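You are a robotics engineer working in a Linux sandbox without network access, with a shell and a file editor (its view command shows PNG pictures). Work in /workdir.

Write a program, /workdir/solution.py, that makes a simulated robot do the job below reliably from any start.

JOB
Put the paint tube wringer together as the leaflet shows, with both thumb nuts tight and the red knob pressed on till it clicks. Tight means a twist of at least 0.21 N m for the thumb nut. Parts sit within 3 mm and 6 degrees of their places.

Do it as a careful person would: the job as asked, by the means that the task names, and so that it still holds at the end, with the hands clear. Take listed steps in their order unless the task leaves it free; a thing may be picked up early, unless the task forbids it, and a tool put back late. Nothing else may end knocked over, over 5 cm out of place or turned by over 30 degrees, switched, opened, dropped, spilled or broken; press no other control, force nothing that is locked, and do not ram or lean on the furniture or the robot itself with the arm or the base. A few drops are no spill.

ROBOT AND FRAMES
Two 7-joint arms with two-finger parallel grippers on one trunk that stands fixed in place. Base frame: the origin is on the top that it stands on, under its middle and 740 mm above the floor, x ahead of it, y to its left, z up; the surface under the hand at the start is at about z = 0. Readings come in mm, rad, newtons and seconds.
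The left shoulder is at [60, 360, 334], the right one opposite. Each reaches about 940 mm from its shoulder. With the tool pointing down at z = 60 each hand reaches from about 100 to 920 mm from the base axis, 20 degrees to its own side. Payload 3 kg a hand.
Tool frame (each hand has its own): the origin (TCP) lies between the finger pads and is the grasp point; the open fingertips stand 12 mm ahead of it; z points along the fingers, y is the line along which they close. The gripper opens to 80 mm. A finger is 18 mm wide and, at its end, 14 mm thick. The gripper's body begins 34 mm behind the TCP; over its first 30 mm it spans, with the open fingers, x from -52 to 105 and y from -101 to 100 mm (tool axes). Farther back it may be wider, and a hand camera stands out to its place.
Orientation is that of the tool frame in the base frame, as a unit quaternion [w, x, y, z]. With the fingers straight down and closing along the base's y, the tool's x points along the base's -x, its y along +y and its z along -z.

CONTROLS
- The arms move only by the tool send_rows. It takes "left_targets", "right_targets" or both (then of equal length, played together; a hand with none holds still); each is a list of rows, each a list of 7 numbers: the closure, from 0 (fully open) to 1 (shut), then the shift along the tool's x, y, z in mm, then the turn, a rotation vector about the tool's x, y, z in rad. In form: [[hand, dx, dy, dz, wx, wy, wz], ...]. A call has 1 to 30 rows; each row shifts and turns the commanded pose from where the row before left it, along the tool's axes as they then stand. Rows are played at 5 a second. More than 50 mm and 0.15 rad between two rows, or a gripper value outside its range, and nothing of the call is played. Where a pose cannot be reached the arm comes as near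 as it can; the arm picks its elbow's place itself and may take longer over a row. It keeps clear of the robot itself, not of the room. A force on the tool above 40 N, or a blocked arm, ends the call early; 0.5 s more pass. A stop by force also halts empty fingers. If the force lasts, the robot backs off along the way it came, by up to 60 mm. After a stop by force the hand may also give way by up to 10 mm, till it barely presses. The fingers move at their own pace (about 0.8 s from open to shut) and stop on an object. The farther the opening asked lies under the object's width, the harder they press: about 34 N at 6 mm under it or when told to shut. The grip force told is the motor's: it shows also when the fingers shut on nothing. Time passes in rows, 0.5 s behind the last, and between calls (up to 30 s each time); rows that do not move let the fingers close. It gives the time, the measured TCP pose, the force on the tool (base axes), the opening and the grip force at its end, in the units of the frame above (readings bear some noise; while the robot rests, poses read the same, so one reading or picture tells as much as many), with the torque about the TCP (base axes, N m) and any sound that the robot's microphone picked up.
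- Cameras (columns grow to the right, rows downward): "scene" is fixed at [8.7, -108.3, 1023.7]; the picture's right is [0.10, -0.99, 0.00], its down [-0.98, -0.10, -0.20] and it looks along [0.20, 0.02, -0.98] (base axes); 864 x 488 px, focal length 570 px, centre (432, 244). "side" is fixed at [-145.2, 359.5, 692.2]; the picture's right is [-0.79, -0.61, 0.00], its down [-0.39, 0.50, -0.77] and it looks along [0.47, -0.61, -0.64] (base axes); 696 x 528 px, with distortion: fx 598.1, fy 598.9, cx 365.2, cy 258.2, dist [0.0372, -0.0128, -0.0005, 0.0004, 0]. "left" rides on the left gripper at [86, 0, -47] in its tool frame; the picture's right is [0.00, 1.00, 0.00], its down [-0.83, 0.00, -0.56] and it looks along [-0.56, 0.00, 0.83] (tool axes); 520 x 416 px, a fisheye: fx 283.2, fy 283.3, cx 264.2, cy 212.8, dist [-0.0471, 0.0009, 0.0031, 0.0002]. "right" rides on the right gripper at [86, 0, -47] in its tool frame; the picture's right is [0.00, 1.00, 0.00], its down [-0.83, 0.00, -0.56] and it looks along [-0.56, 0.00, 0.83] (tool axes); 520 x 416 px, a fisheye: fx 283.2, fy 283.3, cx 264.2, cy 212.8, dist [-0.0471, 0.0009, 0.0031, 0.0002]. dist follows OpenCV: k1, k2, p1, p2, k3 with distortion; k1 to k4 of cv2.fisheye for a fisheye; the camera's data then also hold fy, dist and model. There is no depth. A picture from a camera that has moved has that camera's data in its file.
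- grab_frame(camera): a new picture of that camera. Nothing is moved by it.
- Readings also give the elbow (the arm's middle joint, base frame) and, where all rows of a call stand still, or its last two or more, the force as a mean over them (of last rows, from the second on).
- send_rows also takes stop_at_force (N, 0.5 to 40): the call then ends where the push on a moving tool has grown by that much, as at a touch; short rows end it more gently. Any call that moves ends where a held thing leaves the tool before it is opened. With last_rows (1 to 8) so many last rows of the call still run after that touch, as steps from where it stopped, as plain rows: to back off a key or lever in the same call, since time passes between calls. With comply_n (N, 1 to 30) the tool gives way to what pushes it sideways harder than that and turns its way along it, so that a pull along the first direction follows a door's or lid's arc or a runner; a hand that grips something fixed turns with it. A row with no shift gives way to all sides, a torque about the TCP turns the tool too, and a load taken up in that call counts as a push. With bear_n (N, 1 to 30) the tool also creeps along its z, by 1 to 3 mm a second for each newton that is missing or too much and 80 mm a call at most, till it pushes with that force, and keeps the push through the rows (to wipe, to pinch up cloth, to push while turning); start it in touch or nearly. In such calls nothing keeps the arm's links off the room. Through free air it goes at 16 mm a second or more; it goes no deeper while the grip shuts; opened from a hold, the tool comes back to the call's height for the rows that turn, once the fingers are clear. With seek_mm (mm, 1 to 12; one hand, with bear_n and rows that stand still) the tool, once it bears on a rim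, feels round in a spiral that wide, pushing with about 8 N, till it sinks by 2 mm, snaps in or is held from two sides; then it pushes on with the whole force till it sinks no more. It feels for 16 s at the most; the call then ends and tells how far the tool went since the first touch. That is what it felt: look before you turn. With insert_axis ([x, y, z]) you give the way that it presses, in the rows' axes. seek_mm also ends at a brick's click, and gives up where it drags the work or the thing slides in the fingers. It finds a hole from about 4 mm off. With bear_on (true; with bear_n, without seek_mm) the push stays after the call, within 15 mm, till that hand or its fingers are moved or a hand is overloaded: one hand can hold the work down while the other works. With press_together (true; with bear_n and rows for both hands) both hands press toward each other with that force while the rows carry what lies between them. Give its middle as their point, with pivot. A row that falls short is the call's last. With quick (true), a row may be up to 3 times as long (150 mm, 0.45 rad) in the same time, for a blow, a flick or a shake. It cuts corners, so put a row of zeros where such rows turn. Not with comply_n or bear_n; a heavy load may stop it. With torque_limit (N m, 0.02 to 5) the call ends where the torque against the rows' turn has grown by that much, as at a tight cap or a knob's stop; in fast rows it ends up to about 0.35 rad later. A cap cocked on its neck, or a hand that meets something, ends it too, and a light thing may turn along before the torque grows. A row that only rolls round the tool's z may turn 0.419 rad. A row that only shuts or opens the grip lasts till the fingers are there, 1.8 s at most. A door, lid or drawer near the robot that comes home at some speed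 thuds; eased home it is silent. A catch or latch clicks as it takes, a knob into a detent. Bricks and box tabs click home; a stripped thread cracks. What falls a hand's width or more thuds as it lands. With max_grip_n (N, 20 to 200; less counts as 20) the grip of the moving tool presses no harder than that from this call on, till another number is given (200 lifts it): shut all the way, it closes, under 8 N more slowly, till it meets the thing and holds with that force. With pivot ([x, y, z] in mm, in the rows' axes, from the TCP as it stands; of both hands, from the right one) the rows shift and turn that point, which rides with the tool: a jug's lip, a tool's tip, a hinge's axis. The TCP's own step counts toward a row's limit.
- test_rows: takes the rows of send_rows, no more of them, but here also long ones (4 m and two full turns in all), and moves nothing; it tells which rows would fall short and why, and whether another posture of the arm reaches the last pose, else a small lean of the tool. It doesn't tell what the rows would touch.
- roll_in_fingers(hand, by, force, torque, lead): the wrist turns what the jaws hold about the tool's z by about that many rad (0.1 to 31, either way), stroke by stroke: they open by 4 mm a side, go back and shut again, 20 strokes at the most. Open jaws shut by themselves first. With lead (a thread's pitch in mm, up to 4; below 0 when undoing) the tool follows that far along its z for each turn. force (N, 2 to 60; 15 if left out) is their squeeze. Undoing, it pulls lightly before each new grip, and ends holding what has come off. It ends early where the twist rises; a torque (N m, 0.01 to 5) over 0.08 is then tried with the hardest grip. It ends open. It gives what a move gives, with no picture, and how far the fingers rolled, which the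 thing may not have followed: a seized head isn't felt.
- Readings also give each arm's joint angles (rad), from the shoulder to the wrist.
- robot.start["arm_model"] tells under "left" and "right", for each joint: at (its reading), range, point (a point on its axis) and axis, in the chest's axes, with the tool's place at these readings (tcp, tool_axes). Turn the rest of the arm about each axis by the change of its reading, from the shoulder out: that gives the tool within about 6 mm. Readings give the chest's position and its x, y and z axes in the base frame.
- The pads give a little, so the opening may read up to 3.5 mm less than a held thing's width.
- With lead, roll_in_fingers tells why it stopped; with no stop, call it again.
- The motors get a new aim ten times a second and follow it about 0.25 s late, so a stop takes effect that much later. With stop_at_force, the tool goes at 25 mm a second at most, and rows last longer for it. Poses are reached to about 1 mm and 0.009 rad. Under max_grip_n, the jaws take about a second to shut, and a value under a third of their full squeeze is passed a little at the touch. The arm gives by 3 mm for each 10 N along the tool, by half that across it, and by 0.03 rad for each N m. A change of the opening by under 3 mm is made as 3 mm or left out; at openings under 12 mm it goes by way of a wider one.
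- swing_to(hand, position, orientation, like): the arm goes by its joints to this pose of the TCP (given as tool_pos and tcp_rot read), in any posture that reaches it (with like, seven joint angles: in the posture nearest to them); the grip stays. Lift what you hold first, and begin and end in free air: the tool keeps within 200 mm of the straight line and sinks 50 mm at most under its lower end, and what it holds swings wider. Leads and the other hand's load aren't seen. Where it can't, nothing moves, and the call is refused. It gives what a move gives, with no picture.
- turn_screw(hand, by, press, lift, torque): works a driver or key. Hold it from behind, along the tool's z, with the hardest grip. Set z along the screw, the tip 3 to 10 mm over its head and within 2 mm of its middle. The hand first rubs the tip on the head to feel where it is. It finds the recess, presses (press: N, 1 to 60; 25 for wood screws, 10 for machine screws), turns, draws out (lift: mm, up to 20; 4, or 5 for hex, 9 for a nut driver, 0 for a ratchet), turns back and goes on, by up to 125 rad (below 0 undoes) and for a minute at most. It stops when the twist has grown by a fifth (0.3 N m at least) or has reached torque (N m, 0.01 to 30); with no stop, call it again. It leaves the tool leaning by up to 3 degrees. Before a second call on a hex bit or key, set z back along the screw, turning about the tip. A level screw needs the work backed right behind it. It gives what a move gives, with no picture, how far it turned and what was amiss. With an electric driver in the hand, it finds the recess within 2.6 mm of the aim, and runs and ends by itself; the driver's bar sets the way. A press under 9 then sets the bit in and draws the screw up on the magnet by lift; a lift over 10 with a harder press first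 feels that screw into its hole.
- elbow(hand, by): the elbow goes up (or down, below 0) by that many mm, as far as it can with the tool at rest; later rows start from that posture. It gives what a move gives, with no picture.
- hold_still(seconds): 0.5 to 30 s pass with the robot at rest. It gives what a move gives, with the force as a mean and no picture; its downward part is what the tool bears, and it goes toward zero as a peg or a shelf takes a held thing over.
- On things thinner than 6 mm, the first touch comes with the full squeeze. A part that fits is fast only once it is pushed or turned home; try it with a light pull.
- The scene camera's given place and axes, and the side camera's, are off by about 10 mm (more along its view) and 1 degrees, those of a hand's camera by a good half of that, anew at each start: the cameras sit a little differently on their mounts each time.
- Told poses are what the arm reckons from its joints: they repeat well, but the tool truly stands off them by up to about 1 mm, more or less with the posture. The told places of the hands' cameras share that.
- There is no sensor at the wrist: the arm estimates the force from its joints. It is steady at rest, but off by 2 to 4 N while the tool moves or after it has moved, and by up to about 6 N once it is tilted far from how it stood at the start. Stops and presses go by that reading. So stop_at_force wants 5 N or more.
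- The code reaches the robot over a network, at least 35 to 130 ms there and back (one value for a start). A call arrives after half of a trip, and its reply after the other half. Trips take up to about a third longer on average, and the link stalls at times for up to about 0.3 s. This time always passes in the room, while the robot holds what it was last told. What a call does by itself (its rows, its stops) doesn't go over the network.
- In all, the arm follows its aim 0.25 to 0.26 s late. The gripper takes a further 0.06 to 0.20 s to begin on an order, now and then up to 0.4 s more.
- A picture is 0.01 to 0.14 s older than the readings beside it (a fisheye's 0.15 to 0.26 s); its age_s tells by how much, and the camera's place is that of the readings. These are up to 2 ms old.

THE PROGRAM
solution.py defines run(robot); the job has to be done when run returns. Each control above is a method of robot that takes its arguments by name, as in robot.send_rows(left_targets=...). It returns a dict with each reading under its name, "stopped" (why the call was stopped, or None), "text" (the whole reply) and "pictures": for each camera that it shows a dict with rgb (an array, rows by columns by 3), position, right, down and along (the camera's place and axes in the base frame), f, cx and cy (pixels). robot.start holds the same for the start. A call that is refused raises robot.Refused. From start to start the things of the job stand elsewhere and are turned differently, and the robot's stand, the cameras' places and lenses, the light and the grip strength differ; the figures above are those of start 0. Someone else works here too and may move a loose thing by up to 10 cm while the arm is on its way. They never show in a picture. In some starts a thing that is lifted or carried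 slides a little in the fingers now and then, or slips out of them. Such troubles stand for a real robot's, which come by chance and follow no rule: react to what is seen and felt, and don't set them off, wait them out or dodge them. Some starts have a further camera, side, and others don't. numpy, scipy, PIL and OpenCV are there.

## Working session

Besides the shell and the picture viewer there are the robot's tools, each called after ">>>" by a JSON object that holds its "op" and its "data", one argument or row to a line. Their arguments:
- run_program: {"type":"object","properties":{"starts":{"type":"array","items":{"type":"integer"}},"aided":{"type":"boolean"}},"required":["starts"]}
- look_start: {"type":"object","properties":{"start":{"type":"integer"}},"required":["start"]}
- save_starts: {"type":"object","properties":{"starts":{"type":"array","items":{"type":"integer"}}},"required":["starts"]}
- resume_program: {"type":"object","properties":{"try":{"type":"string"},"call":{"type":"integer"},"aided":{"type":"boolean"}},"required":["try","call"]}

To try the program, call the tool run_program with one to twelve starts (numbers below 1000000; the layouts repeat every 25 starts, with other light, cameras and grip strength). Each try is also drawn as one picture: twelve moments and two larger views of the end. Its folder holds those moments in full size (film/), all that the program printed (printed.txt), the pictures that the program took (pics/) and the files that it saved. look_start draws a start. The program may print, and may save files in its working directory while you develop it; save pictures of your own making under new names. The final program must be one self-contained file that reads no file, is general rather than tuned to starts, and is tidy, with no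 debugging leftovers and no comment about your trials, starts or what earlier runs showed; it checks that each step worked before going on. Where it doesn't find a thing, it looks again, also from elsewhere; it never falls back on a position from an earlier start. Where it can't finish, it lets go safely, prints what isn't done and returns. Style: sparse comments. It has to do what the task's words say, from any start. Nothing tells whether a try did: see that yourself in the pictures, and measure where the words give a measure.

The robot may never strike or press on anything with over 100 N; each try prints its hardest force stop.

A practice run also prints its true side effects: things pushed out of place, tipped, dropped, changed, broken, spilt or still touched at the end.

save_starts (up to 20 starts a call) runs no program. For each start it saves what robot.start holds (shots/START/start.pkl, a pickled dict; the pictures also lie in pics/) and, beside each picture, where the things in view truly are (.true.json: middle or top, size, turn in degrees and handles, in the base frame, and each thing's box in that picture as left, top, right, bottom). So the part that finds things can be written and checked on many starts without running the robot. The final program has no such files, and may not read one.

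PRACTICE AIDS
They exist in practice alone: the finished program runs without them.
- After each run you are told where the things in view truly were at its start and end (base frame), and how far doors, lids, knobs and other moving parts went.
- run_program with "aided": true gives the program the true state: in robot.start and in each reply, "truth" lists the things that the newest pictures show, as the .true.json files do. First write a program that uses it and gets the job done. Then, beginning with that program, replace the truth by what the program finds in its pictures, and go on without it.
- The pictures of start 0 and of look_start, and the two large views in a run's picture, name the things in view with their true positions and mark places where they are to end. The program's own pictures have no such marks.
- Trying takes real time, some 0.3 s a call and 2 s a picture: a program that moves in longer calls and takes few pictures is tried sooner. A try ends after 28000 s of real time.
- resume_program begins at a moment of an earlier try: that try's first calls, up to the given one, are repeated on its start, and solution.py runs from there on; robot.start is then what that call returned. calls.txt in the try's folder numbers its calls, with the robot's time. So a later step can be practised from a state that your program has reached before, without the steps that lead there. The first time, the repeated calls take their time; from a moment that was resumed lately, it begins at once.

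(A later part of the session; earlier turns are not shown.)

```bash
cd /workdir; cat src/a_math.py src/b_kin.py src/c_room.py src/d_arm.py
```

```text
"""Puts the paint tube wringer together, guided by the hand cameras. Lengths are in mm."""
from itertools import product

import cv2
import numpy as np
from scipy.spatial.transform import Rotation

EX, EY, EZ = np.eye(3)
HAND_DOWN = np.diag([-1.0, 1.0, -1.0, 1.0])


class Failed(Exception):
    """A step did not work out."""


# ---------------------------------------------------------------- poses

def turn(axis, angle):
    x, y, z = axis / np.linalg.norm(axis)
    k = np.array([[0, -z, y], [z, 0, -x], [-y, x, 0]])
    angle = np.asarray(angle, float)[..., None, None]
    return np.eye(3) + np.sin(angle) * k + (1 - np.cos(angle)) * (k @ k)


def pose(position=(0, 0, 0), rotation=np.eye(3)):
    position = np.asarray(position, float)
    out = np.zeros(np.broadcast_shapes(position.shape[:-1], rotation.shape[:-2]) + (4, 4))
    out[..., :3, :3], out[..., :3, 3], out[..., 3, 3] = rotation, position, 1
    return out


def shift(x=0.0, y=0.0, z=0.0):
    return pose((x, y, z))


def spin(axis, degrees):
    return pose(rotation=turn(axis, np.radians(degrees)))


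def inverse(t):
    return np.linalg.inv(t)


def rotate(rotation, vector):
    return np.einsum('...ij,...j->...i', rotation, vector)


def carry(t, points):
    return np.asarray(points, float) @ t[:3, :3].T + t[:3, 3]


def rotvec(rotation):
    return Rotation.from_matrix(rotation).as_rotvec()


def nudge(step):
    return pose(step[:3], Rotation.from_rotvec(step[3:]).as_matrix())


def between(a, b, fraction):
    w = rotvec(a[:3, :3].T @ b[:3, :3])
    return pose(a[:3, 3] + fraction * (b[:3, 3] - a[:3, 3]),
                a[:3, :3] @ Rotation.from_rotvec(fraction * w).as_matrix())


def apart(a, b):
    """Distance and angle in degrees between two poses."""
    return (np.linalg.norm(a[:3, 3] - b[:3, 3]),
            np.degrees(np.linalg.norm(rotvec(a[:3, :3].T @ b[:3, :3]))))


def sampled(waypoints, step):
    out = [waypoints[0]]
    for a, b in zip(waypoints, waypoints[1:]):
        distance, angle = apart(a, b)
        n = max(1, int(np.ceil(max(distance, 2 * angle) / step)))
        out += [between(a, b, (i + 1) / n) for i in range(n)]
    return np.array(out)


def heading(t):
    return np.degrees(np.arctan2(-t[0, 1], t[1, 1]))


# ---------------------------------------------------------------- kinematics

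def angle_about(axis, a, b):
    return np.arctan2(np.cross(a, b) @ axis, (a * b).sum(-1) - (a @ axis) * (b @ axis))


def two_turns(outer, inner, a, b, branch):
    """Angles about two crossing axes that together take vector a to vector b."""
    c, normal = outer @ inner, np.cross(outer, inner)
    u = (c * (a @ inner) - b @ outer) / (c * c - 1)
    v = (c * (b @ outer) - a @ inner) / (c * c - 1)
    w = branch * np.sqrt(((a * a).sum(-1) - u * u - v * v - 2 * u * v * c) / (normal @ normal))
    middle = u[:, None] * outer + v[:, None] * inner + w[:, None] * normal
    return angle_about(outer, middle, b), angle_about(inner, a, middle)


class Chain:
    """One arm's joints, and the balls that stand for its links."""

    def __init__(self, start, side):
        model = start['arm_model'][side]
        chest = pose(start['chest position'], np.array(start['chest axes']).T)
        self.rest = np.array(model['at'])
        self.low, self.high = np.array(model['range']).T
        self.points = carry(chest, model['point'])
        self.axes = np.array(model['axis']) @ chest[:3, :3].T
        self.axes /= np.linalg.norm(self.axes, axis=1)[:, None]
        self.tool = chest @ pose(model['tcp'], Rotation.from_matrix(np.array(model['tool_axes']).T).as_matrix())
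        self.shoulder = self.points[1]
        self.foot = self.shoulder * [1, 1, 0]

        hand = 1 if side == 'right' else -1
        shoulder, elbow, wrist = self.points[[1, 3, 5]]
        across, bend, tilt = hand * self.axes[[1, 3, 5]]
        upper = (self.points[2] - shoulder) / np.linalg.norm(self.points[2] - shoulder)
        fore = self.axes[4] * np.sign(self.axes[4] @ (wrist - elbow))
        balls = [(0, self.foot + (2.5, 6.5 * hand, z), 95) for z in (50, 72, 95, 118)]
        balls += [(1, shoulder - z * EZ - y * across, 58) for z, y in ((130, 0), (85, 30), (45, 55), (0, 72), (0, 25))]
        balls += [(2, shoulder + z * upper + y * across, 58)
                  for z, y in ((0, 72), (0, 25), (50, 55), (100, 25), (150, 0), (200, 0))]
        balls += [(3, shoulder + 255 * upper + 20 * bend, 66), (3, elbow + 55 * bend, 62), (4, elbow - 55 * bend, 62)]
        balls += [(5, wrist - z * fore + y * tilt, r) for z, y, r in (
            (330, -20, 66), (270, 0, 60), (215, 10, 58), (165, 50, 45), (115, 80, 38), (65, 85, 40), (0, 75, 54))]
        balls += [(6, wrist, 56)] + [(6, carry(self.tool, (0, 0, -z)), 56) for z in (165, 205, 245)]
        self.ball_link, self.ball_at, self.ball_radius = (np.array(column) for column in zip(*balls))
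        self.trunk = np.flatnonzero(self.ball_link <= 2)
        self.upper = self.trunk[self.ball_link[self.trunk] > 0]
        self.far = np.flatnonzero(self.ball_link >= 5)[-7:]

    def links(self, q):
        out = [np.broadcast_to(np.eye(4), q.shape[:-1] + (4, 4))]
        for i, (point, axis) in enumerate(zip(self.points, self.axes)):
            rotation = turn(axis, q[..., i] - self.rest[i])
            out.append(out[-1] @ pose(point - rotation @ point, rotation))
        return np.stack(out, -3)

    def forward(self, q):
        return self.links(q)[..., 7, :, :] @ self.tool

    def balls(self, links):
        links = links[..., self.ball_link, :, :]
        return rotate(links[..., :3, :3], self.ball_at) + links[..., :3, 3]

    def margin(self, q):
        return np.minimum(q - self.low, self.high - q).min(-1)

    def postures(self, target, spacing=0.06):
        """All joint sets that reach a tool pose, for a row of angles of the last joint."""
        last = np.arange(self.low[6], self.high[6], spacing)
        wrist_branch, shoulder_branch = np.repeat([[1, 1, -1, -1], [1, -1, 1, -1]], len(last), axis=1)
        d7 = np.tile(last, 4) - self.rest[6]
        (shoulder, elbow, wrist), axes = self.points[[1, 3, 5]], self.axes
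        motion, unroll = target @ inverse(self.tool), turn(axes[6], -d7)
        outer = motion[:3, :3] @ unroll
        reach = shoulder - carry(motion, unroll @ (wrist - self.points[6]) + self.points[6])
        fore, upper = wrist - elbow, shoulder - elbow
        bent = angle_about(axes[3], upper, fore)
        with np.errstate(invalid='ignore'):
            cosine = (fore @ fore + upper @ upper - (reach ** 2).sum(-1)) / (2 * np.sqrt((fore @ fore) * (upper @ upper)))
            d4 = np.sign(bent) * np.arccos(cosine) - bent
            unbend = turn(axes[3], -d4)
            d5, d6 = two_turns(axes[4], axes[5], rotate(outer.transpose(0, 2, 1), reach), unbend @ upper - fore, wrist_branch)
            inner = outer @ turn(axes[5], -d6) @ turn(axes[4], -d5) @ unbend
            d1, d2 = two_turns(axes[0], axes[1], np.tile(axes[2], (len(d7), 1)), inner @ axes[2], shoulder_branch)
            d3 = angle_about(axes[2], axes[3], turn(axes[1], -d2) @ turn(axes[0], -d1) @ inner @ axes[3])
            middle = (self.low + self.high) / 2
            q = np.stack([d1, d2, d3, d4, d5, d6, d7], -1) + self.rest
            q = (q - middle + np.pi) % (2 * np.pi) - np.pi + middle
            return q[self.margin(q) > 0]

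    def follow(self, q, poses):
        """Joint sets along a row of tool poses, by least joint motion as the arm itself goes."""
        out = []
        for target in poses:
            for _ in range(2):
                links = self.links(q)
                tool = links[:, 7] @ self.tool
                axes = rotate(links[:, 1:, :3, :3], self.axes)
                points = rotate(links[:, 1:, :3, :3], self.points) + links[:, 1:, :3, 3]
                jacobian = np.concatenate([np.cross(axes, tool[:, None, :3, 3] - points) / 300, axes], -1)
                error = np.c_[(target[:3, 3] - tool[:, :3, 3]) / 300,
                              rotvec(target[:3, :3] @ tool[:, :3, :3].transpose(0, 2, 1))]
                square = jacobian.transpose(0, 2, 1) @ jacobian + 1e-5 * np.eye(6)
                q = q + rotate(jacobian, np.linalg.solve(square, error[..., None])[..., 0])
            out.append(q)
        return np.stack(out, 1)


# ---------------------------------------------------------------- clearances

FAR = 60.0


class Boxes:
    """Oriented boxes, each given as (x0, x1, y0, y1, z0, z1)."""

    def __init__(self, *spans, poses=None, halves=None):
        if poses is None:
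            spans = np.array(spans, float).reshape(-1, 3, 2)
            poses, halves = pose(spans.mean(2)), np.ptp(spans, axis=2) / 2
        self.poses, self.halves = poses, halves

    def at(self, t, grow=0.0):
        return Boxes(poses=t @ self.poses, halves=self.halves + grow)

    def __add__(self, other):
        return Boxes(poses=np.concatenate([self.poses, other.poses]), halves=np.concatenate([self.halves, other.halves]))

    def without_near(self, point, distance):
        keep = ball_gaps(point[None, None], 0, self.poses, self.halves)[0, 0] > distance
        return Boxes(poses=self.poses[keep], halves=self.halves[keep])

    def hide(self, points, eye):
        """Which points have a box between them and the eye."""
        rotations = self.poses[:, :3, :3]
        start = (eye - self.poses[:, None, :3, 3]) @ rotations
        with np.errstate(all='ignore'):
            a, b = ((side * self.halves[:, None] - start) / ((points - eye) @ rotations) for side in (1, -1))
        return (np.minimum(a, b).max(2, initial=0) < np.maximum(a, b).min(2, initial=0.995)).any(0)


HAND_BODY = (Boxes((-20, 20, -100, 100, -46, -34), (-24, 24, -102, 102, -70, -46), (-31, 31, -102, 102, -100, -70),
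                   (-40, 40, -80, 80, -155, -100), (-52, -24, -19, 19, -79, -43))
             + Boxes((-13, 13, -22, 22, -15, 15)).at(shift(87, 0, -62) @ spin(EY, -34))
             + Boxes((-28, 28, -6, 6, -5, 5)).at(shift(52, 0, -79) @ spin(EY, -22)))


def finger_boxes(opening):
    return Boxes(*[(-x, x, s * (opening / 2 + y0), s * (opening / 2 + y1), z0, z1) for s in (1, -1)
                   for x, y0, y1, z0, z1 in ((9, 0, 14, -7, 12), (10, 6, 21, -18, -7), (11, 12, 28, -34, -18))])


def ball_gaps(centres, radii, poses, halves):
    """Gaps from balls (n, b) to boxes (n, k) or (k), as an array (n, b, k)."""
    local = (centres[:, None] - poses[..., None, :3, 3]) @ poses[..., :3, :3]
    outside = np.maximum(np.abs(local) - halves[:, None], 0)
    return (np.sqrt((outside ** 2).sum(-1)) - radii).transpose(0, 2, 1)


def box_gaps(tools, moving, fixed):
    """Least gap, by separating axes, between boxes riding on each tool pose and fixed boxes."""
    riding = tools[:, None] @ moving.poses
    near = ball_gaps(riding[..., :3, 3], np.linalg.norm(moving.halves, axis=1), fixed.poses, fixed.halves)
    n, i, j = np.nonzero(near < FAR / 2)
    a, b, ha, hb = riding[n, i], fixed.poses[j], moving.halves[i], fixed.halves[j]
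    back = a[:, :3, :3].transpose(0, 2, 1)
    r, t = back @ b[:, :3, :3], rotate(back, b[:, :3, 3] - a[:, :3, 3])
    size = np.abs(r)
    one, two = [1, 2, 0], [2, 0, 1]
    faces = np.maximum(np.abs(t) - ha - rotate(size, hb),
                       np.abs(rotate(r.transpose(0, 2, 1), t)) - hb - rotate(size.transpose(0, 2, 1), ha))
    edges = (np.abs(t[:, two, None] * r[:, one] - t[:, one, None] * r[:, two])
             - ha[:, one, None] * size[:, two] - ha[:, two, None] * size[:, one]
             - hb[:, None, one] * size[:, :, two] - hb[:, None, two] * size[:, :, one])
    edges = np.where(size < 0.999, edges / np.sqrt(np.maximum(1 - r * r, 1e-6)), -FAR)
    near[n, i, j] = np.maximum(faces.max(1), edges.max((1, 2)))
    return np.minimum(near.min((1, 2)), FAR)


class Space:
    """What one arm, with a given hand shape, has to keep clear of."""

    def __init__(self, arm, other, obstacles, hand):
        self.chain, self.obstacles, self.hand = arm.chain, obstacles, hand
        self.other = (other.chain.balls(other.chain.links(other.q)),
                      other.chain.ball_radius + np.where(other.chain.ball_link > 0, 18, 0))
        self.obstacles += HAND_BODY.at(other.tool, 25)

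    def hand_gap(self, tools):
        foot = self.chain.ball_link == 0
        centres = np.r_[self.other[0], self.chain.ball_at[foot]]
        radii = np.r_[self.other[1], self.chain.ball_radius[foot]]
        robot = ball_gaps(centres[None], radii, tools[:, None] @ self.hand.poses, self.hand.halves).min((1, 2))
        return np.minimum(box_gaps(tools, self.hand, self.obstacles), robot)

    def arm_gap(self, q):
        chain = self.chain
        links = chain.links(q)
        balls, radii = chain.balls(links), chain.ball_radius
        moving = chain.ball_link > 1
        room = ball_gaps(balls[:, moving], radii[moving], self.obstacles.poses, self.obstacles.halves)
        other = np.linalg.norm(balls[:, moving, None] - self.other[0], axis=-1) - radii[moving, None] - self.other[1]
        own = (np.linalg.norm(balls[:, chain.far, None] - balls[:, None, chain.trunk], axis=-1)
               - radii[chain.far, None] - radii[chain.trunk])
        hand = ball_gaps(balls[:, chain.upper], radii[chain.upper],
                         (links[:, 7] @ chain.tool)[:, None] @ self.hand.poses, self.hand.halves)
        gaps = [room.min((1, 2)) - 10, other.min((1, 2)), own.min((1, 2)), hand.min((1, 2)) - 8]
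        return np.minimum(np.min(gaps, 0), FAR)

    def gap(self, q):
        return np.minimum(self.arm_gap(q), self.hand_gap(self.chain.forward(q)))

    def ways(self, path):
        """Postures at the start of a straight-lined tool path that can follow it, and their costs."""
        chain = self.chain
        q = chain.postures(path[0])
        q = q[chain.margin(q) > 0.02]
        if len(q):
            q = q[self.arm_gap(q) > 0]
        if not len(q):
            return q, np.zeros(0)
        poses = sampled(path, 14)
        track = chain.follow(q, poses)
        margin = chain.margin(track).min(1)
        stride = np.abs(np.diff(track, axis=1)).max((1, 2), initial=0)
        good = (margin > 0.02) & (stride < 0.3)
        q, track, margin, stride = q[good], track[good], margin[good], stride[good]
        if not len(q):
            return q, np.zeros(0)
        gap = np.min([self.arm_gap(track[:, i]) for i in {0, len(poses) // 2, len(poses) - 1}], 0)
        elbow = chain.balls(chain.links(q))[:, chain.ball_link == 3, 2].min(1)
        cost = (6 * (1 - np.minimum(margin / 0.2, 1)) ** 2 + 4 * (1 - np.minimum(gap / 30, 1)) ** 2
                + 15 * np.maximum(stride - 0.08, 0) + np.maximum(560 - elbow, 0) / 120)
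        return q[gap > 0], cost[gap > 0]

    def route(self, start, goal, random):
        """Joint waypoints from one posture to another, with more room the farther from both ends."""
        chain = self.chain
        ends = np.array([start, goal])
        end_gaps, end_tools = self.gap(ends), chain.forward(ends)[:, :3, 3]

        def free(a, b):
            n = int(np.abs(b - a).max() / 0.035) + 2
            line = a + np.linspace(0, 1, n)[:, None] * (b - a)
            for q in (line[::6], line):
                tools = chain.forward(q)
                away = np.linalg.norm(tools[:, None, :3, 3] - end_tools, axis=2)
                need = np.minimum((np.minimum(0.7 * end_gaps, end_gaps - 1) + 0.1 * away).min(1), 22)
                if (self.gap(q) < need).any() or (tools[:, 2, 2] > 0).any():
                    return False
            return True

        if free(start, goal):
            return [goal]
        trees = [[[start]], [[goal]]]
        for i in range(700):
            grown, other = trees[i % 2], trees[1 - i % 2]
            aim = start + random.random() * (goal - start) + random.normal(size=7) * random.uniform(0.1, 1.0)
            aim = np.clip(aim, chain.low + 0.03, chain.high - 0.03)
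            near = min(grown, key=lambda branch: np.linalg.norm(branch[-1] - aim))
            aim = near[-1] + (aim - near[-1]) * min(1, random.uniform(0.15, 1.0) / np.linalg.norm(aim - near[-1]))
            if not free(near[-1], aim):
                continue
            grown.append(near + [aim])
            meet = min(other, key=lambda branch: np.linalg.norm(branch[-1] - aim))
            if free(aim, meet[-1]):
                path = grown[-1] + meet[::-1]
                path = path[::-1] if i % 2 else path
                out, at = [], 0
                while at < len(path) - 1:
                    at = next(k for k in range(len(path) - 1, at, -1) if k == at + 1 or free(path[at], path[k]))
                    out.append(path[at])
                return out
        return None


# ---------------------------------------------------------------- arm control

class Arm:
    def __init__(self, robot, side):
        self.robot, self.side = robot, side
        self.chain = Chain(robot.start, side)
        self.lens = np.eye(4)
        self.calibrated = False
        self.parked = np.eye(4)
        self.closure = 0.0
        self.held = None
        self.read(robot.start)

    def read(self, reply):
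        self.reply = reply
        w, x, y, z = reply[self.side + '_tcp_rot']
        self.tool = pose(reply[self.side + '_tool_pos'], Rotation.from_quat([x, y, z, w]).as_matrix())
        self.q = np.array(reply[self.side + '_joint angles'])
        self.width = reply[self.side + '_gripper_width']
        self.force = np.array(reply[self.side + '_wrist_force'])
        return reply['stopped']

    def rows(self, waypoints, speed):
        rows, at = [], self.tool
        for target in waypoints:
            distance, angle = apart(at, target)
            n = max(1, int(np.ceil(max(distance / (speed / 5), angle / min(8, speed / 10)))))
            for i in range(n):
                step = inverse(between(at, target, i / n)) @ between(at, target, (i + 1) / n)
                rows.append([self.closure, *step[:3, 3].tolist(), *rotvec(step[:3, :3]).tolist()])
            at = target
        return rows

    def play(self, rows, **options):
        for i in range(0, len(rows), 30):
            if self.read(self.robot.send_rows(**{self.side + '_targets': rows[i:i + 30]}, **options)):
                break
        return self.reply['stopped']

    def still(self, count=1):
        return [[self.closure] + [0.0] * 6] * count

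    def move(self, *waypoints, speed=100, **options):
        return self.play(self.rows(waypoints, speed) + self.still(), **options)

    def settle_at(self, target, speed=60):
        for _ in range(3):
            if self.move(target, speed=speed):
                raise Failed(f'the {self.side} hand was stopped: {self.reply["stopped"]}')
            distance, angle = apart(self.tool, target)
            if distance < 0.25 and angle < 0.25:
                break
        if distance > 1.5 or angle > 1.5:
            raise Failed(f'the {self.side} hand cannot reach its pose')

    def can_follow(self, waypoints):
        text = self.robot.test_rows(**{self.side + '_targets': self.rows(waypoints, 100)[:30]})['text']
        return 'would fall short' not in text

    def open_to(self, width, **options):
        self.closure = float(np.clip(1 - width / 80, 0, 1))
        self.play(self.still(), **options)

    def swing(self, q, target=None):
        """Goes straight in joint space, in hops short enough for the arm to make no detour."""
        line = self.q + np.linspace(0, 1, 11)[:, None] * (q - self.q)
        track = self.chain.forward(line)[:, :3, 3]
        bulge = np.linalg.norm(track - np.linspace(track[0], track[-1], 11), axis=1).max()
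        if bulge > 100 or track[:, 2].min() < min(track[0, 2], track[-1, 2]) - 25:
            self.swing(line[5])
            return self.swing(q, target)
        target = self.chain.forward(q) if target is None else target
        x, y, z, w = Rotation.from_matrix(target[:3, :3]).as_quat().tolist()
        if self.read(self.robot.swing_to(hand=self.side, position=target[:3, 3].tolist(),
                                         orientation=[w, x, y, z], like=q.tolist())):
            raise Failed(f'the {self.side} arm was stopped: {self.reply["stopped"]}')

    def links(self):
        upper = self.chain.ball_link > 0
        return Boxes(poses=pose(self.chain.balls(self.chain.links(self.q))[upper]),
                     halves=np.outer(self.chain.ball_radius[upper], [0.85] * 3))
```

```bash
cd /workdir; cat src/e_shapes.py src/f_kinds.py src/g_view.py
```

```text
# ---------------------------------------------------------------- shapes

class Piece:
    """A convex prism or cone over an outline; a rim is only an edge, such as the mouth of a hole."""

    def __init__(self, outline, start, end, along_y=False, smooth=False, rim=False, taper=1.0):
        outline = np.asarray(outline, float)
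        n, middle = len(outline), outline.mean(0)
        a, b = np.c_[outline, np.full(n, start)], np.c_[middle + taper * (outline - middle), np.full(n, end)]
        out, up = np.cross(np.roll(a, -1, 0) - a, b - a), np.tile(EZ * np.sign(end - start), (n, 1))
        out *= np.sign(((a - a.mean(0)) * out).sum()) / np.linalg.norm(out, axis=1)[:, None]
        order = [0, 2, 1] if along_y else [0, 1, 2]
        self.rim, self.round = rim, smooth
        self.corners = np.r_[a, b][:, order]
        self.normals = np.r_[out, up[:1], -up[:1]][:, order]
        self.levels = np.r_[(out * a).sum(1), up[0] @ b[0], -up[0] @ a[0]]
        edges = [np.stack([b, np.roll(b, -1, 0), up if rim else out, up], 1)]
        if not rim:
            edges += [np.stack([a, np.roll(a, -1, 0), out, -up], 1), np.stack([a, b, out, np.roll(out, 1, 0)], 1)]
        self.edges = np.concatenate(edges)[..., order]
        self.smooth = (np.arange(len(self.edges)) >= 2 * n) & smooth


def ring(x, y, radius, n=24):
    angles = np.arange(n) * 2 * np.pi / n
    return np.c_[x + radius * np.cos(angles), y + radius * np.sin(angles)]


def cuboid(x0, x1, y0, y1, z0, z1):
    return Piece([(x0, y0), (x1, y0), (x1, y1), (x0, y1)], z0, z1)


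def rod(x, y, radius, start, end, along_y=False, end_radius=None):
    return Piece(ring(x, y, radius), start, end, along_y, smooth=True, taper=(end_radius or radius) / radius)


def hole(x, y, radius, level, along_y=False):
    return Piece(ring(x, y, radius, 16), level - 1, level, along_y, rim=True)


class Shape:
    """A union of pieces, with points spread along its outer edges."""

    def __init__(self, pieces, step):
        self.solids = [piece for piece in pieces if not piece.rim]
        columns = []
        for piece in pieces:
            start, end = piece.edges[:, 0], piece.edges[:, 1]
            length = np.linalg.norm(end - start, axis=1)
            counts = np.maximum(1, np.round(length / step)).astype(int)
            edge = np.repeat(np.arange(len(counts)), counts)
            points = start[edge] + (end - start)[edge] * np.concatenate([(np.arange(n) + 0.5) / n for n in counts])[:, None]
            keep = np.ones(len(points), bool)
            for solid in self.solids:
                if solid is not piece and not piece.rim:
                    keep &= (points @ solid.normals.T - solid.levels).max(1) > (-0.05 if piece.round else 0.05)
            edge = edge[keep]
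            columns.append((points[keep], ((end - start) / length[:, None])[edge], piece.edges[edge, 2:], piece.smooth[edge]))
        self.points, self.tangents, self.faces, self.smooth = (np.concatenate(c) for c in zip(*columns))
        self.corners = np.concatenate([solid.corners for solid in self.solids])
        self.cores = np.concatenate([0.4 * solid.corners.mean(0) + 0.6 * solid.corners[::len(solid.corners) // 8][:8]
                                     for solid in self.solids])
        self.middle = (self.corners.min(0) + self.corners.max(0)) / 2
        self.radius = np.linalg.norm(self.corners - self.middle, axis=1).max()

    def hides(self, points, eye):
        hidden = np.zeros(len(points), bool)
        rays = eye - points
        for solid in self.solids:
            slope = rays @ solid.normals.T
            with np.errstate(all='ignore'):
                t = (solid.levels - 0.08 - points @ solid.normals.T) / slope
            hidden |= np.where(slope < 0, t, 0).max(1) < np.where(slope > 0, t, 1).min(1)
        return hidden

    def facing(self, eye):
        front = np.einsum('nfi,ni->nf', self.faces, eye - self.points) > 0
        index = np.flatnonzero(np.where(self.smooth, front[:, 0] != front[:, 1], front.any(1)))
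        return index[~self.hides(self.points[index], eye)]


# The frame's origin lies on the table under the middle of the rollers; y runs along them.
SIDES = (1, -1)
TOP, STUD_X, STUD_Y, STUD_TOP, PEG_X, PEG_Y, PEG_TOP = 91.0, 17.0, 45.0, 110.0, -43.0, 17.0, 57.3
FRAME_SHAPE = Shape(
    [cuboid(-71.7, 44.7, -74.9, 74.9, 0, 8.4), cuboid(-10.3, 10.3, 49.7, 53.6, 32, 56)]
    + [Piece([(t * 4.6, 8.4), (t * 4.6, TOP - 3), (t * 6.3, TOP), (t * 25.8, TOP), (t * 25.8, 8.4)], s * 40.4, s * 49.7, True)
       for s in SIDES for t in SIDES]
    + [piece for s in SIDES for piece in (
        cuboid(-4.6, 4.6, s * 40.4, s * 49.7, 8.4, 39.7), rod(s * STUD_X, s * STUD_Y, 3.1, TOP, STUD_TOP - 0.4),
        rod(PEG_X, s * PEG_Y, 7.9, 8.4, 50), rod(PEG_X, s * PEG_Y, 2.2, 50, PEG_TOP))], 2.5)
FRAME_BOXES = Boxes((-72, 45, -75, 75, 0, 8.5), *[(x - 4, x + 4, s * 60, s * 68, 8, 10.5) for x in (-62.4, 33.8) for s in SIDES],
                    (-11, 11, 50, 54, 30, 57), *[span for s in SIDES for span in (
    (-26, 26, s * 40, s * 50, 0, TOP), (s * STUD_X - 3, s * STUD_X + 3, s * 42, s * 48, TOP, STUD_TOP + 1),
    (PEG_X - 8, PEG_X + 8, s * 9, s * 25, 0, 50), (PEG_X - 3, PEG_X + 3, s * 14, s * 20, 50, PEG_TOP))])
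CRADLE_BOXES = Boxes((-50, 50, -49, 49, -24, -18), (-50, 50, 40, 49, -24, 3), (-50, 50, -49, -40, -24, 3))
CHOCK_BOXES = Boxes((-30, 30, -16, 44, -29, -24), (-30, 30, -16, -12.5, -29, -13), (-30, 30, 0.5, 13, -29, -5))
LEAFLET_SHAPE = Shape([Piece([(0, 0), (2, 0), (162, 265), (160, 265)], -210, 210, True)], 8)
LEAFLET_BOXES = (Boxes((0, 8, -212, 212, 0, 312)).at(spin(EY, 31)) + Boxes((20, 200, -212, 212, 0, 30), (90, 200, -212, 212, 0, 150)))
FOOT_BOXES = Boxes((-156, 8, -96, 96, 0, 16), (-135, 0, -68, 68, 0, 100), (0, 66, -45, 45, 0, 140), (-55, 45, -62, 62, 0, 140))
MAST_BOXES = Boxes((-48, 48, -48, 48, 0, 40), (-110, 66, -32, 32, 40, 85), (-30, 30, -25, 25, 0, 1200))


# ---------------------------------------------------------------- the parts

def grip(point, yaw, lean, depth):
    """Tool pose with the given point that far ahead of the TCP; at yaw 0 the fingers close along y."""
    return shift(*point) @ spin(EZ, yaw) @ spin(EY, -lean) @ HAND_DOWN @ shift(z=-depth)


def low_grip(x, y, yaw, lean, tip):
    """A grip whose fingertips end at the given height."""
    angle = np.radians(lean)
    return grip((x, y, tip + 6 * np.cos(angle) + 9 * abs(np.sin(angle))), yaw, lean, 6)


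class Kind:
    """grips: (cost, tool pose, width) fit for mounting; loose_grips: only fit for shifting the part.
    pick_turns, seat_turns: (cost, turn) that leave the part as good as unchanged.
    entry: the way in, as shifts off the seat, from free air to where the part is let go."""

    def __init__(self, name, colour, shape, boxes, grips, loose_grips, pick_turns, seat_turns, entry, rests=(np.eye(4),)):
        self.name, self.colour, self.shape, self.boxes = name, colour, shape, boxes
        self.grips, self.loose_grips = grips, loose_grips
        self.pick_turns, self.seat_turns, self.entry, self.rests = pick_turns, seat_turns, entry, rests


def leans(limit):
    return [(0.4 * (lean / 15) ** 2, lean) for lean in range(-limit, limit + 1, 15)]


HALF_TURNS = [(0, spin(EZ, 0)), (0, spin(EZ, 180))]
ROLLS = [((angle / 20) ** 2, spin(EY, angle)) for angle in (0, 10, -10, 20, -20, 32, -32, 45, -45)]


def roller(name, end, height, drop, aside):
    shape = Shape([rod(0, 0, 11.5, -35, 35, True), rod(0, 0, 3.8, 35, 49.2, True), rod(0, 0, 3.8, -end + 0.3, -35, True)], 2)
    grips = [(abs(y) / 15 + abs(lean) / 15, grip((0, y, 0), yaw, lean, 5), 24)
             for yaw in (90, -90) for y in (0, 7, -7, 12, -12) for lean in (0, 8, -8, 20, -20)]
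    loose = [(abs(y) / 15 + cost, grip((0, y, 0), yaw, lean, 4), 24)
             for yaw in (90, -90) for y in (0, 18, -18) for cost, lean in leans(45)]
    return Kind(name, 'grey', shape, Boxes((-12, 12, -35, 35, -12, 12), (-4, 4, -end, 49.5, -4, 4)),
                grips, loose, ROLLS, ROLLS, [shift(0, -aside, 116 - height), shift(0, -aside, 100 - height), shift(0, -aside, drop)], [shift(z=24), shift(z=12)])


LONG_ROLLER = roller('long roller', 68.5, 44, 9, 1.5)
SHORT_ROLLER = roller('short roller', 49.5, 68, 0, 0)
BLOCK = Kind(
    'brass block', 'brass',
    Shape([cuboid(-9, 9, s * 5.35, s * 8.7, 0, 18) for s in SIDES] + [cuboid(-4.15, 4.15, -5.35, 5.35, 0, 18)], 1),
    Boxes((-9, 9, -8.6, 8.6, 0, 18)),
    [(cost, low_grip(0, 0, 0, lean, 8), 17) for cost, lean in leans(30)],
    [(cost + abs(askew) / 15, low_grip(0, 0, yaw + askew, lean, 3), 18 + abs(askew) / 4)
     for yaw in (0, 90) for askew in (0, 15, -15, 28, -28) for cost, lean in leans(60)],
    HALF_TURNS, HALF_TURNS, [shift(z=46), shift(z=23), shift(z=3)])
BRIDGE = Kind(
    'bridge plate', 'blue',
    Shape([Piece([(s * 19.5 + 6.6 * np.cos(a), t * 49.6 + 6.6 * np.sin(a))
                  for k, (s, t) in enumerate(((1, 1), (-1, 1), (-1, -1), (1, -1)))
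                  for a in np.pi / 2 * (k + np.arange(4) / 3)], 0, 7.8, smooth=True)]
          + [hole(s * STUD_X, s * STUD_Y, 3.2, 7.8) for s in SIDES], 2),
    Boxes((-26, 26, -56, 56, 0, 8)),
    [(2 * cost + abs(y) / 10, low_grip(0, y, 90, lean, 1.5), 52) for y in (0, 15, -15) for cost, lean in leans(30)],
    [(cost + abs(y) / 10, low_grip(0, y, 90, lean, 1.5), 52) for y in (0, 15, -15, 30, -30) for cost, lean in leans(45)],
    HALF_TURNS, HALF_TURNS, [shift(z=36), shift(z=23), shift()])
NUT = Kind(
    'thumb nut', 'grey',
    Shape([rod(0, 0, 13.8, 4.5, 15), rod(0, 0, 7, 0, 4.5), hole(0, 0, 3.6, 15)], 1.2),
    Boxes((-14, 14, -14, 14, 0, 15)),
    [(0, low_grip(0, 0, 0, 0, 3), 28)],
    [(cost, low_grip(0, 0, 0, lean, 2), 28) for cost, lean in leans(60)],
    [(0, spin(EZ, a)) for a in range(0, 360, 15)], [(0, spin(EZ, a)) for a in range(0, 360, 15)], [shift(z=30), shift(z=15), shift()])
GUIDE = Kind(
    'tube guide', 'grey',
    Shape([cuboid(-26, 26, s * 24.9, s * 28, 0, 16) for s in SIDES] + [cuboid(-26, 26, -24.9, 24.9, 0, 6.2)]
          + [hole(0, s * PEG_Y, 3.1, 6.2) for s in SIDES], 1.6),
    Boxes((-26, 26, -28, 28, 0, 16)),
    [(abs(lean) / 20 - x / 12, low_grip(x, 0, yaw, lean * s, tip), 56)
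     for yaw, s in ((0, 1), (180, -1)) for x in (-5, -10, -15, -19) for lean in (0, 10, 20, 30) for tip in (5,)],
    [(cost + abs(x) / 10, low_grip(x, 0, 0, lean, 3), 56) for x in (0, 15, -15) for cost, lean in leans(45)]
    + [(cost + 1, low_grip(0, 0, 90, lean, 1.5), 52) for cost, lean in leans(45)]
    + [(cost + 3, low_grip(0, y, 0, lean, 7.5), 3) for y in (26.5, -26.5) for cost, lean in leans(45)],
    HALF_TURNS, HALF_TURNS[:1], [shift(-17, 0, 24), shift(-15, 0, 11), shift(z=11), shift()])
KNOB = Kind(
    'red knob', 'red',
    Shape([rod(0, 0, 22.6, -11.8, 0, True), rod(0, 0, 8.9, 0, 14, True), hole(0, 0, 5, 14, True)], 1.6),
    Boxes((-24, 24, -12, 0, -24, 24), (-9, 9, 0, 14, -9, 9)),
    [(abs(lean - 25) / 20, grip((0, -8, 0), yaw, s * lean, 6), 47) for yaw, s in ((90, 1), (-90, -1))
     for lean in (10, 17, 25, 35, 45)],
    [(cost, grip((0, -9, 0), yaw, lean, 7), 47) for yaw in (90, -90) for cost, lean in leans(45)]
    + [(cost + 1, grip((0, -6, 18), yaw, lean, 5), 12) for yaw in (0, 180) for cost, lean in leans(45)],
    ROLLS, ROLLS, [shift(y=-36), shift(y=-22), shift()], [shift(z=29)])

STEPS = [(LONG_ROLLER, shift(z=44)), (SHORT_ROLLER, shift(z=68)),
         (BLOCK, shift(0, STUD_Y, 72)), (BLOCK, shift(0, -STUD_Y, 72)), (BRIDGE, shift(z=TOP)),
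         (NUT, shift(STUD_X, STUD_Y, TOP + 8)), (NUT, shift(-STUD_X, -STUD_Y, TOP + 8)),
         (GUIDE, shift(PEG_X, 0, 50)), (KNOB, shift(0, -66, 44))]


class Part:
    def __init__(self, kind, place):
        self.kind, self.place, self.mounted, self.holder = kind, place, False, None


# ---------------------------------------------------------------- pictures

COLOURS = {'table': (0.13, 9, -0.03, 0.6), 'blue': (0.15, 9, -9, -0.13), 'red': (-9, -0.75, -9, 9),
           'brass': (-0.55, 0.35, 0.65, 9), 'grey': (-0.32, 0.12, -0.42, 0.22)}


class View:
    """A picture from a hand camera, with the pose that the arm had."""

    def __init__(self, picture, arm, other):
        self.arm, self.tool, self.opening = arm, arm.tool, arm.width
        axes = np.array([picture[key] for key in ('right', 'down', 'along')]).T
        self.told = pose(picture['position'], Rotation.from_matrix(axes).as_matrix())
        self.focal = np.array([picture['f'], picture['fy']])
        self.centre = np.array([picture['cx'], picture['cy']])
        self.distortion = np.r_[picture['dist'][::-1], 1]
        self.rgb = picture['rgb']
        self.tones = cv2.GaussianBlur(16 * np.sqrt(self.rgb.astype(np.float32) + 6), (0, 0), 0.6)
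        logs = np.log(cv2.GaussianBlur(self.rgb.astype(np.float32), (0, 0), 0.8) + 3)
        self.chroma = logs[..., 1:2] - logs[..., ::2]
        self.robot = ((HAND_BODY + finger_boxes(arm.width)).at(arm.tool) + HAND_BODY.at(other.tool)
                     + arm.links() + other.links()).without_near(self.told[:3, 3], 20)
        if arm.held:
            self.load = arm.held.kind.boxes.at(arm.tool @ arm.in_hand, 1.5)
        else:
            self.load = Boxes()

    @property
    def camera(self):
        return self.told @ self.arm.lens

    def pixels(self, local):
        radius = np.maximum(np.hypot(local[..., 0], local[..., 1]), 1e-9)
        angle = np.arctan2(radius, local[..., 2])
        scale = np.minimum(angle, 1.5) * np.polyval(self.distortion, np.minimum(angle, 1.5) ** 2) / radius
        return local[..., :2] * scale[..., None] * self.focal + self.centre

    def project(self, points):
        return self.pixels(carry(inverse(self.camera), points))

    def inside(self, pixels, border=4):
        size = np.array(self.rgb.shape[1::-1]) - 1
        return (((pixels > border) & (pixels < size - border)).all(-1)
                & (np.linalg.norm(pixels - size / 2, axis=-1) < 0.53 * size[0]))

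    def sees(self, points, blockers):
        seen = self.inside(self.project(points))
        seen[seen] = ~(self.robot + blockers).hide(points[seen], self.camera[:3, 3])
        return seen

    def colour(self, name, pixels):
        """How surely each pixel has the named colour, told by its ratios green to red and green to blue."""
        chroma, limits = self.sample(self.chroma, pixels), np.reshape(COLOURS[name], (2, 2))
        return np.clip(0.5 + np.minimum(chroma - limits[:, 0], limits[:, 1] - chroma).min(-1) / 0.1, 0, 1)

    def sample(self, image, pixels):
        pixels = pixels.astype(np.float32)
        return cv2.remap(image, pixels[..., 0], pixels[..., 1], cv2.INTER_LINEAR, borderMode=cv2.BORDER_REPLICATE)

    def find_edges(self, pixels, normals, reach):
        """Offset along each normal to the most likely edge, and that edge's strength."""
        steps = np.arange(-reach - 1, reach + 1.01, 0.5)
        lines = pixels[:, None] + normals[:, None] * steps[:, None]
        sideways = (normals[:, ::-1] * [1, -1])[:, None]
        profile = sum(self.sample(self.tones, lines + k * sideways) for k in (-1.3, 0, 1.3)) / 3
        slope = np.linalg.norm(profile[:, 2:] - profile[:, :-2], axis=2)
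        before, here, after, steps = slope[:, :-2], slope[:, 1:-1], slope[:, 2:], steps[2:-2]
        peak = (here >= after) & (here > before)
        k = np.argmax(peak * np.minimum(here, 20) * np.exp(-0.5 * (steps / (0.6 * reach)) ** 2), 1)
        a, b, c, found = (array[np.arange(len(k)), k] for array in (before, here, after, peak))
        return steps[k] + 0.5 * np.clip(0.5 * (a - c) / np.minimum(a - 2 * b + c, -1e-6), -1, 1), b * found

    def match(self, shape, place, blockers, reach):
        """For the shape's visible edge points: how they move with the shape and the lens, offsets, weights."""
        local = inverse(self.camera) @ place
        index = shape.facing(inverse(local)[:3, 3])
        index = index[self.sees(carry(place, shape.points[index]), blockers)]
        if not len(index):
            return np.zeros((0, 12)), np.zeros(0), np.zeros(0)
        points = carry(local, shape.points[index])
        pixels = self.pixels(points)
        slopes = np.stack([self.pixels(points + 0.05 * axis) - pixels for axis in np.eye(3)], -1) / 0.05
        along = rotate(slopes, shape.tangents[index] @ local[:3, :3].T)
        normals = along[:, ::-1] * [1, -1] / np.maximum(np.linalg.norm(along, axis=1), 1e-9)[:, None]
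        offsets, strength = self.find_edges(pixels, normals, reach)
        push = np.einsum('ni,nij->nj', normals, slopes)
        own = push @ local[:3, :3]
        jacobian = np.c_[own, np.cross(shape.points[index], own), -push, -np.cross(points, push)]
        return jacobian, offsets, np.clip((strength - 2) / 6, 0, 1)


def twist(t):
    return np.r_[t[:3, 3], rotvec(t[:3, :3])]


def fit(shape, place, views, spread, blockers=Boxes(), reach=8, held=False, lens_spread=None):
    """Fits a shape's edges to the pictures, from a guess whose spread is given in mm and degrees along the
    shape's axes. A held shape's place is in the tool's frame. With lens_spread the camera's mount is fitted too.
    Returns the place and the share of its edge points that lie on an edge."""
    arm, guess = views[0].arm, place
    free = 12 if lens_spread else 6
    stiffness = 1 / (np.r_[spread, lens_spread or []] * np.tile([1, 1, 1] + [np.pi / 180] * 3, 2)[:free]) ** 2
    for reach in [r for r in (20, 14, 10, 8, 6, 4, 4, 3, 3) if r <= reach] + [2, 2, 1.5]:
        matches = [view.match(shape, view.tool @ place, blockers, reach) if held
                   else view.match(shape, place, blockers + view.load, reach) for view in views]
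        jacobian, offsets, strength = (np.concatenate(column) for column in zip(*matches))
        if len(offsets) < 8:
            return guess, 0.0
        trust = np.concatenate([np.full(len(m[1]), min(1, 60 / max(len(m[1]), 1))) for m in matches]) / 0.4 ** 2
        jacobian, drift = jacobian[:, :free], np.r_[twist(inverse(guess) @ place), twist(arm.lens)][:free]
        step = np.zeros(free)
        for _ in range(6):
            misfit = offsets - jacobian @ step
            weight = trust * strength / (1 + (misfit / max(0.4, reach / 5)) ** 2)
            step = np.linalg.solve((jacobian.T * weight) @ jacobian + np.diag(stiffness),
                                   jacobian.T @ (weight * offsets) - stiffness * drift)
        place = place @ nudge(step[:6])
        if lens_spread:
            arm.lens = arm.lens @ nudge(step[6:])
    return place, float(np.mean(strength * (np.abs(misfit) < 0.8)))
```

```bash
cd /workdir; cat src/g_wfind.py src/h_plan.py
```

```text
# ---------------------------------------------------------------- finding things

CELL = 2.0
RESTING = (15, 15, 0.7, 0.3, 0.3, 20)


class Chart:
    """The pictures laid out on a level plane over a part of the table."""

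    def __init__(self, views, blockers, span, height):
        self.views, self.corner = views, np.array(span[::2], float)
        x, y = np.meshgrid(np.arange(span[0], span[1], CELL), np.arange(span[2], span[3], CELL))
        points = np.stack([x, y, np.full_like(x, height)], -1)
        self.pixels, self.weights = [], []
        for view in views:
            coarse = points[::4, ::4]
            seen = view.sees(coarse.reshape(-1, 3), blockers + view.load).reshape(coarse.shape[:2])
            seen = cv2.erode(seen.astype(np.uint8), np.ones((3, 3))).repeat(4, 0).repeat(4, 1)[:len(x), :x.shape[1]]
            rays = view.camera[:3, 3] - points
            self.pixels.append(view.project(points))
            self.weights.append(seen * (rays[..., 2] / (rays ** 2).sum(-1)) ** 3)
        total = np.sum(self.weights, 0)
        self.seen = total > 0
        self.weights = np.array(self.weights) / np.maximum(total, 1e-30)

    def layers(self, colour):
        return np.array([view.colour(colour, pixels) for view, pixels in zip(self.views, self.pixels)])

    def blend(self, colour):
        return (self.layers(colour) * self.weights).sum(0).astype(np.float32)

    def bare(self):
        return ((self.layers('table') > 0.5) & (self.weights > 0)).any(0)

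    def search(self, image, outlines, yaws, least, count):
        """Best matches of an outline that is filled in the image and clear around: (score, pose)."""
        size = int(max(np.linalg.norm(outline, axis=1).max() for outline in outlines) / CELL) + 5
        scores = []
        for yaw in yaws:
            fill = np.zeros((2 * size + 1,) * 2, np.float32)
            for outline in outlines:
                corners = outline @ turn(EZ, np.radians(yaw))[:2, :2].T / CELL + size
                cv2.fillConvexPoly(fill, cv2.convexHull(np.round(16 * corners).astype(np.int32)), 1, shift=4)
            around = cv2.dilate(fill, np.ones((7, 7))) - fill
            scores.append(cv2.filter2D(image, -1, fill / fill.sum() - around / around.sum(), borderType=cv2.BORDER_REPLICATE))
        best, which, found = np.max(scores, 0), np.argmax(scores, 0), []
        while len(found) < count and best.max() > least:
            row, column = np.unravel_index(best.argmax(), best.shape)
            found.append(shift(*(self.corner + CELL * np.array([column, row]))) @ spin(EZ, yaws[which[row, column]]))
            cv2.circle(best, (int(column), int(row)), max(6, size // 2), 0, -1)
        return found


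def agreement(shape, colour, place, views, blockers):
    """The share of the shape's visible body that shows its colour, or None where it is out of sight."""
    shares, points = [], carry(place, shape.cores)
    for view in views:
        seen = view.sees(points, blockers)
        shares.extend(view.colour(colour, view.project(points)[None])[0][seen])
    return float(np.mean(shares)) if len(shares) > 0.3 * len(points) else None


def judge(shape, colour, place, views, blockers, spread, reach):
    """Fits a shape and tells how well edges and colour bear it out, from 0 to 1."""
    place, edges = fit(shape, place, views, spread, blockers, reach)
    return place, np.sqrt(edges * (agreement(shape, colour, place, views, blockers) or 0.0))


def detect(shape, colour, rest, views, blockers, span, count):
    """Places where a thing of this shape and colour may rest, as (score, place), the likeliest first."""
    chart = Chart(views, blockers, span, carry(rest, shape.middle)[2])
    outlines = [carry(rest, solid.corners)[:, :2] for solid in shape.solids]
    found = []
    for guess in chart.search(chart.blend(colour), outlines, range(0, 360, 15), 0.25, count):
        middle = carry(guess @ rest, shape.middle)
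        near = sorted((view for view in views if view.sees(middle[None], blockers + view.load)[0]),
                      key=lambda view: np.linalg.norm(view.camera[:3, 3] - middle))[:3]
        if near:
            reach = min(20, max(4, 1700 / np.linalg.norm(near[0].camera[:3, 3] - middle)))
            centre = shift(*middle)
            tries = [judge(shape, colour, centre @ spin(EZ, yaw) @ inverse(centre) @ guess @ rest, near, blockers, RESTING, reach)
                     for yaw in range(0, 360, 45 if shape.radius < 20 else 90)]
            found.append(max(tries, key=lambda result: result[1])[::-1])
    return sorted(found, key=lambda result: -result[0])


# ---------------------------------------------------------------- planning

LIFT = 70.0
PLAY = 6.0


class Move:
    """A way for one arm to go along a tool path, from its far end (path[0]) inward."""

    def __init__(self, cost, path, postures):
        self.cost, self.path, self.postures = cost, path, postures


class Room:
    def __init__(self, arms):
        self.arms = arms
        self.parts = []
        self.frame = self.leaflet = self.cradle = self.chock = None
        self.span = (-80.0, 740.0, -760.0, 200.0)

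    def other(self, arm):
        return next(other for other in self.arms if other is not arm)

    def field(self):
        return np.add(self.span, (45, -45, 45, 0))

    def things(self, without=None, frame=True):
        """Boxes round all that stands on the table."""
        boxes = MAST_BOXES + FOOT_BOXES.at(pose(self.arms[0].chain.foot)) + FOOT_BOXES.at(pose(self.arms[1].chain.foot))
        for place, fixture in ((self.frame if frame else None, FRAME_BOXES), (self.leaflet, LEAFLET_BOXES),
                               (self.cradle, CRADLE_BOXES), (self.chock, CHOCK_BOXES)):
            if place is not None:
                boxes += fixture.at(place)
        for part in self.parts:
            if part is not without and all(part is not arm.held for arm in self.arms):
                boxes += part.kind.boxes.at(part.place, 0 if part.mounted else 0.5)
        return boxes

    def obstacles(self, without=None):
        """The things, the table, and all that has not been looked at."""
        _, far, right, left = self.span
        boxes = self.things(without) + Boxes(
            (-900, 1500, -2000, 1500, -100, -3), (far, 1500, -2000, 1500, 0, 1500), (-900, 1500, -2000, right, 0, 1500),
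            (150, far, left, 1500, 0, 50), (380, far, left, 1500, 0, 270))
        if self.leaflet is None:
            boxes += Boxes((500, far, right, left, 0, 270), (380, 500, right, left, 0, 200))
        if not self.parts:
            boxes += Boxes((0, 500, right, left, 0, 115 if self.frame is None else 60))
        return boxes

    def space(self, arm, opening=None, without=None):
        hand = HAND_BODY + finger_boxes(arm.width if opening is None else opening)
        if arm.held and opening is None:
            hand += arm.held.kind.boxes.at(arm.in_hand)
        return Space(arm, self.other(arm), self.obstacles(without), hand)


def tightness(gap):
    return np.where(gap > 1.0, 5 * (1 - np.minimum(gap / 8, 1)) ** 2, np.inf)


def ranked_paths(space, paths):
    """(cost, path) pairs that the hand can follow, with the cost of tight spots added, cheapest first."""
    poses = [sampled(path, 18) for _, path in paths]
    gaps = np.split(space.hand_gap(np.concatenate(poses)), np.cumsum([len(p) for p in poses])[:-1])
    costs = [cost + float(tightness(gap.min())) for (cost, _), gap in zip(paths, gaps)]
    return [(costs[i], paths[i][1]) for i in np.argsort(costs) if np.isfinite(costs[i])]


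def best_moves(space, ranked, near=None):
    moves = []
    for cost, path in ranked:
        if moves and cost > min(move.cost for move in moves) - 0.5:
            break
        q, extra = space.ways(path)
        if len(q):
            if near is not None:
                extra = extra + 0.35 * np.linalg.norm(q - near, axis=1)
            moves.append(Move(cost + extra.min(), path, q[np.argsort(extra)]))
    return sorted(moves, key=lambda move: move.cost)


def pick_paths(place, kind, hold):
    return [(cost, [shift(z=LIFT) @ place @ twist @ hold, place @ twist @ hold]) for cost, twist in kind.pick_turns]


def seat_paths(seat, kind, hold):
    return [(cost, [seat @ out @ twist @ hold for out in kind.entry]) for cost, twist in kind.seat_turns]


def plan_direct(room, arm, part, seat):
    """Grips that serve both to take the part and to mount it: (cost, hold, width, move)."""
    kind, options, plans = part.kind, [], []
    spaces = {width: (room.space(arm, width + 2 * PLAY, part), room.space(arm, width + PLAY, part))
              for width in {width for _, _, width in kind.grips}}
    for cost, hold, width in kind.grips:
        picks = ranked_paths(spaces[width][0], pick_paths(part.place, kind, hold))
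        seats = picks and ranked_paths(spaces[width][1], seat_paths(seat, kind, hold))
        if seats:
            options.append((cost + picks[0][0] + seats[0][0], cost, hold, width, picks, seats))
    for bound, cost, hold, width, picks, seats in sorted(options, key=lambda option: option[0]):
        if plans and bound > min(plan[0] for plan in plans) - 1:
            break
        picks = best_moves(spaces[width][0], picks)
        seats = picks and best_moves(spaces[width][1], seats)
        if seats:
            plans.append((cost + picks[0].cost + seats[0].cost, hold, width, picks[0], seats[0]))
    return sorted(plans, key=lambda plan: plan[0])


def plan_fetch(room, arm, part):
    plans = []
    for width in {width for _, _, width in part.kind.loose_grips}:
        space = room.space(arm, width + 2 * PLAY, part)
        paths = [(cost + extra, path) for cost, hold, w in part.kind.loose_grips if w == width
                 for extra, path in pick_paths(part.place, part.kind, hold)]
        plans += [(move.cost, width, move) for move in best_moves(space, ranked_paths(space, paths))]
    return sorted(plans, key=lambda plan: plan[0])
```

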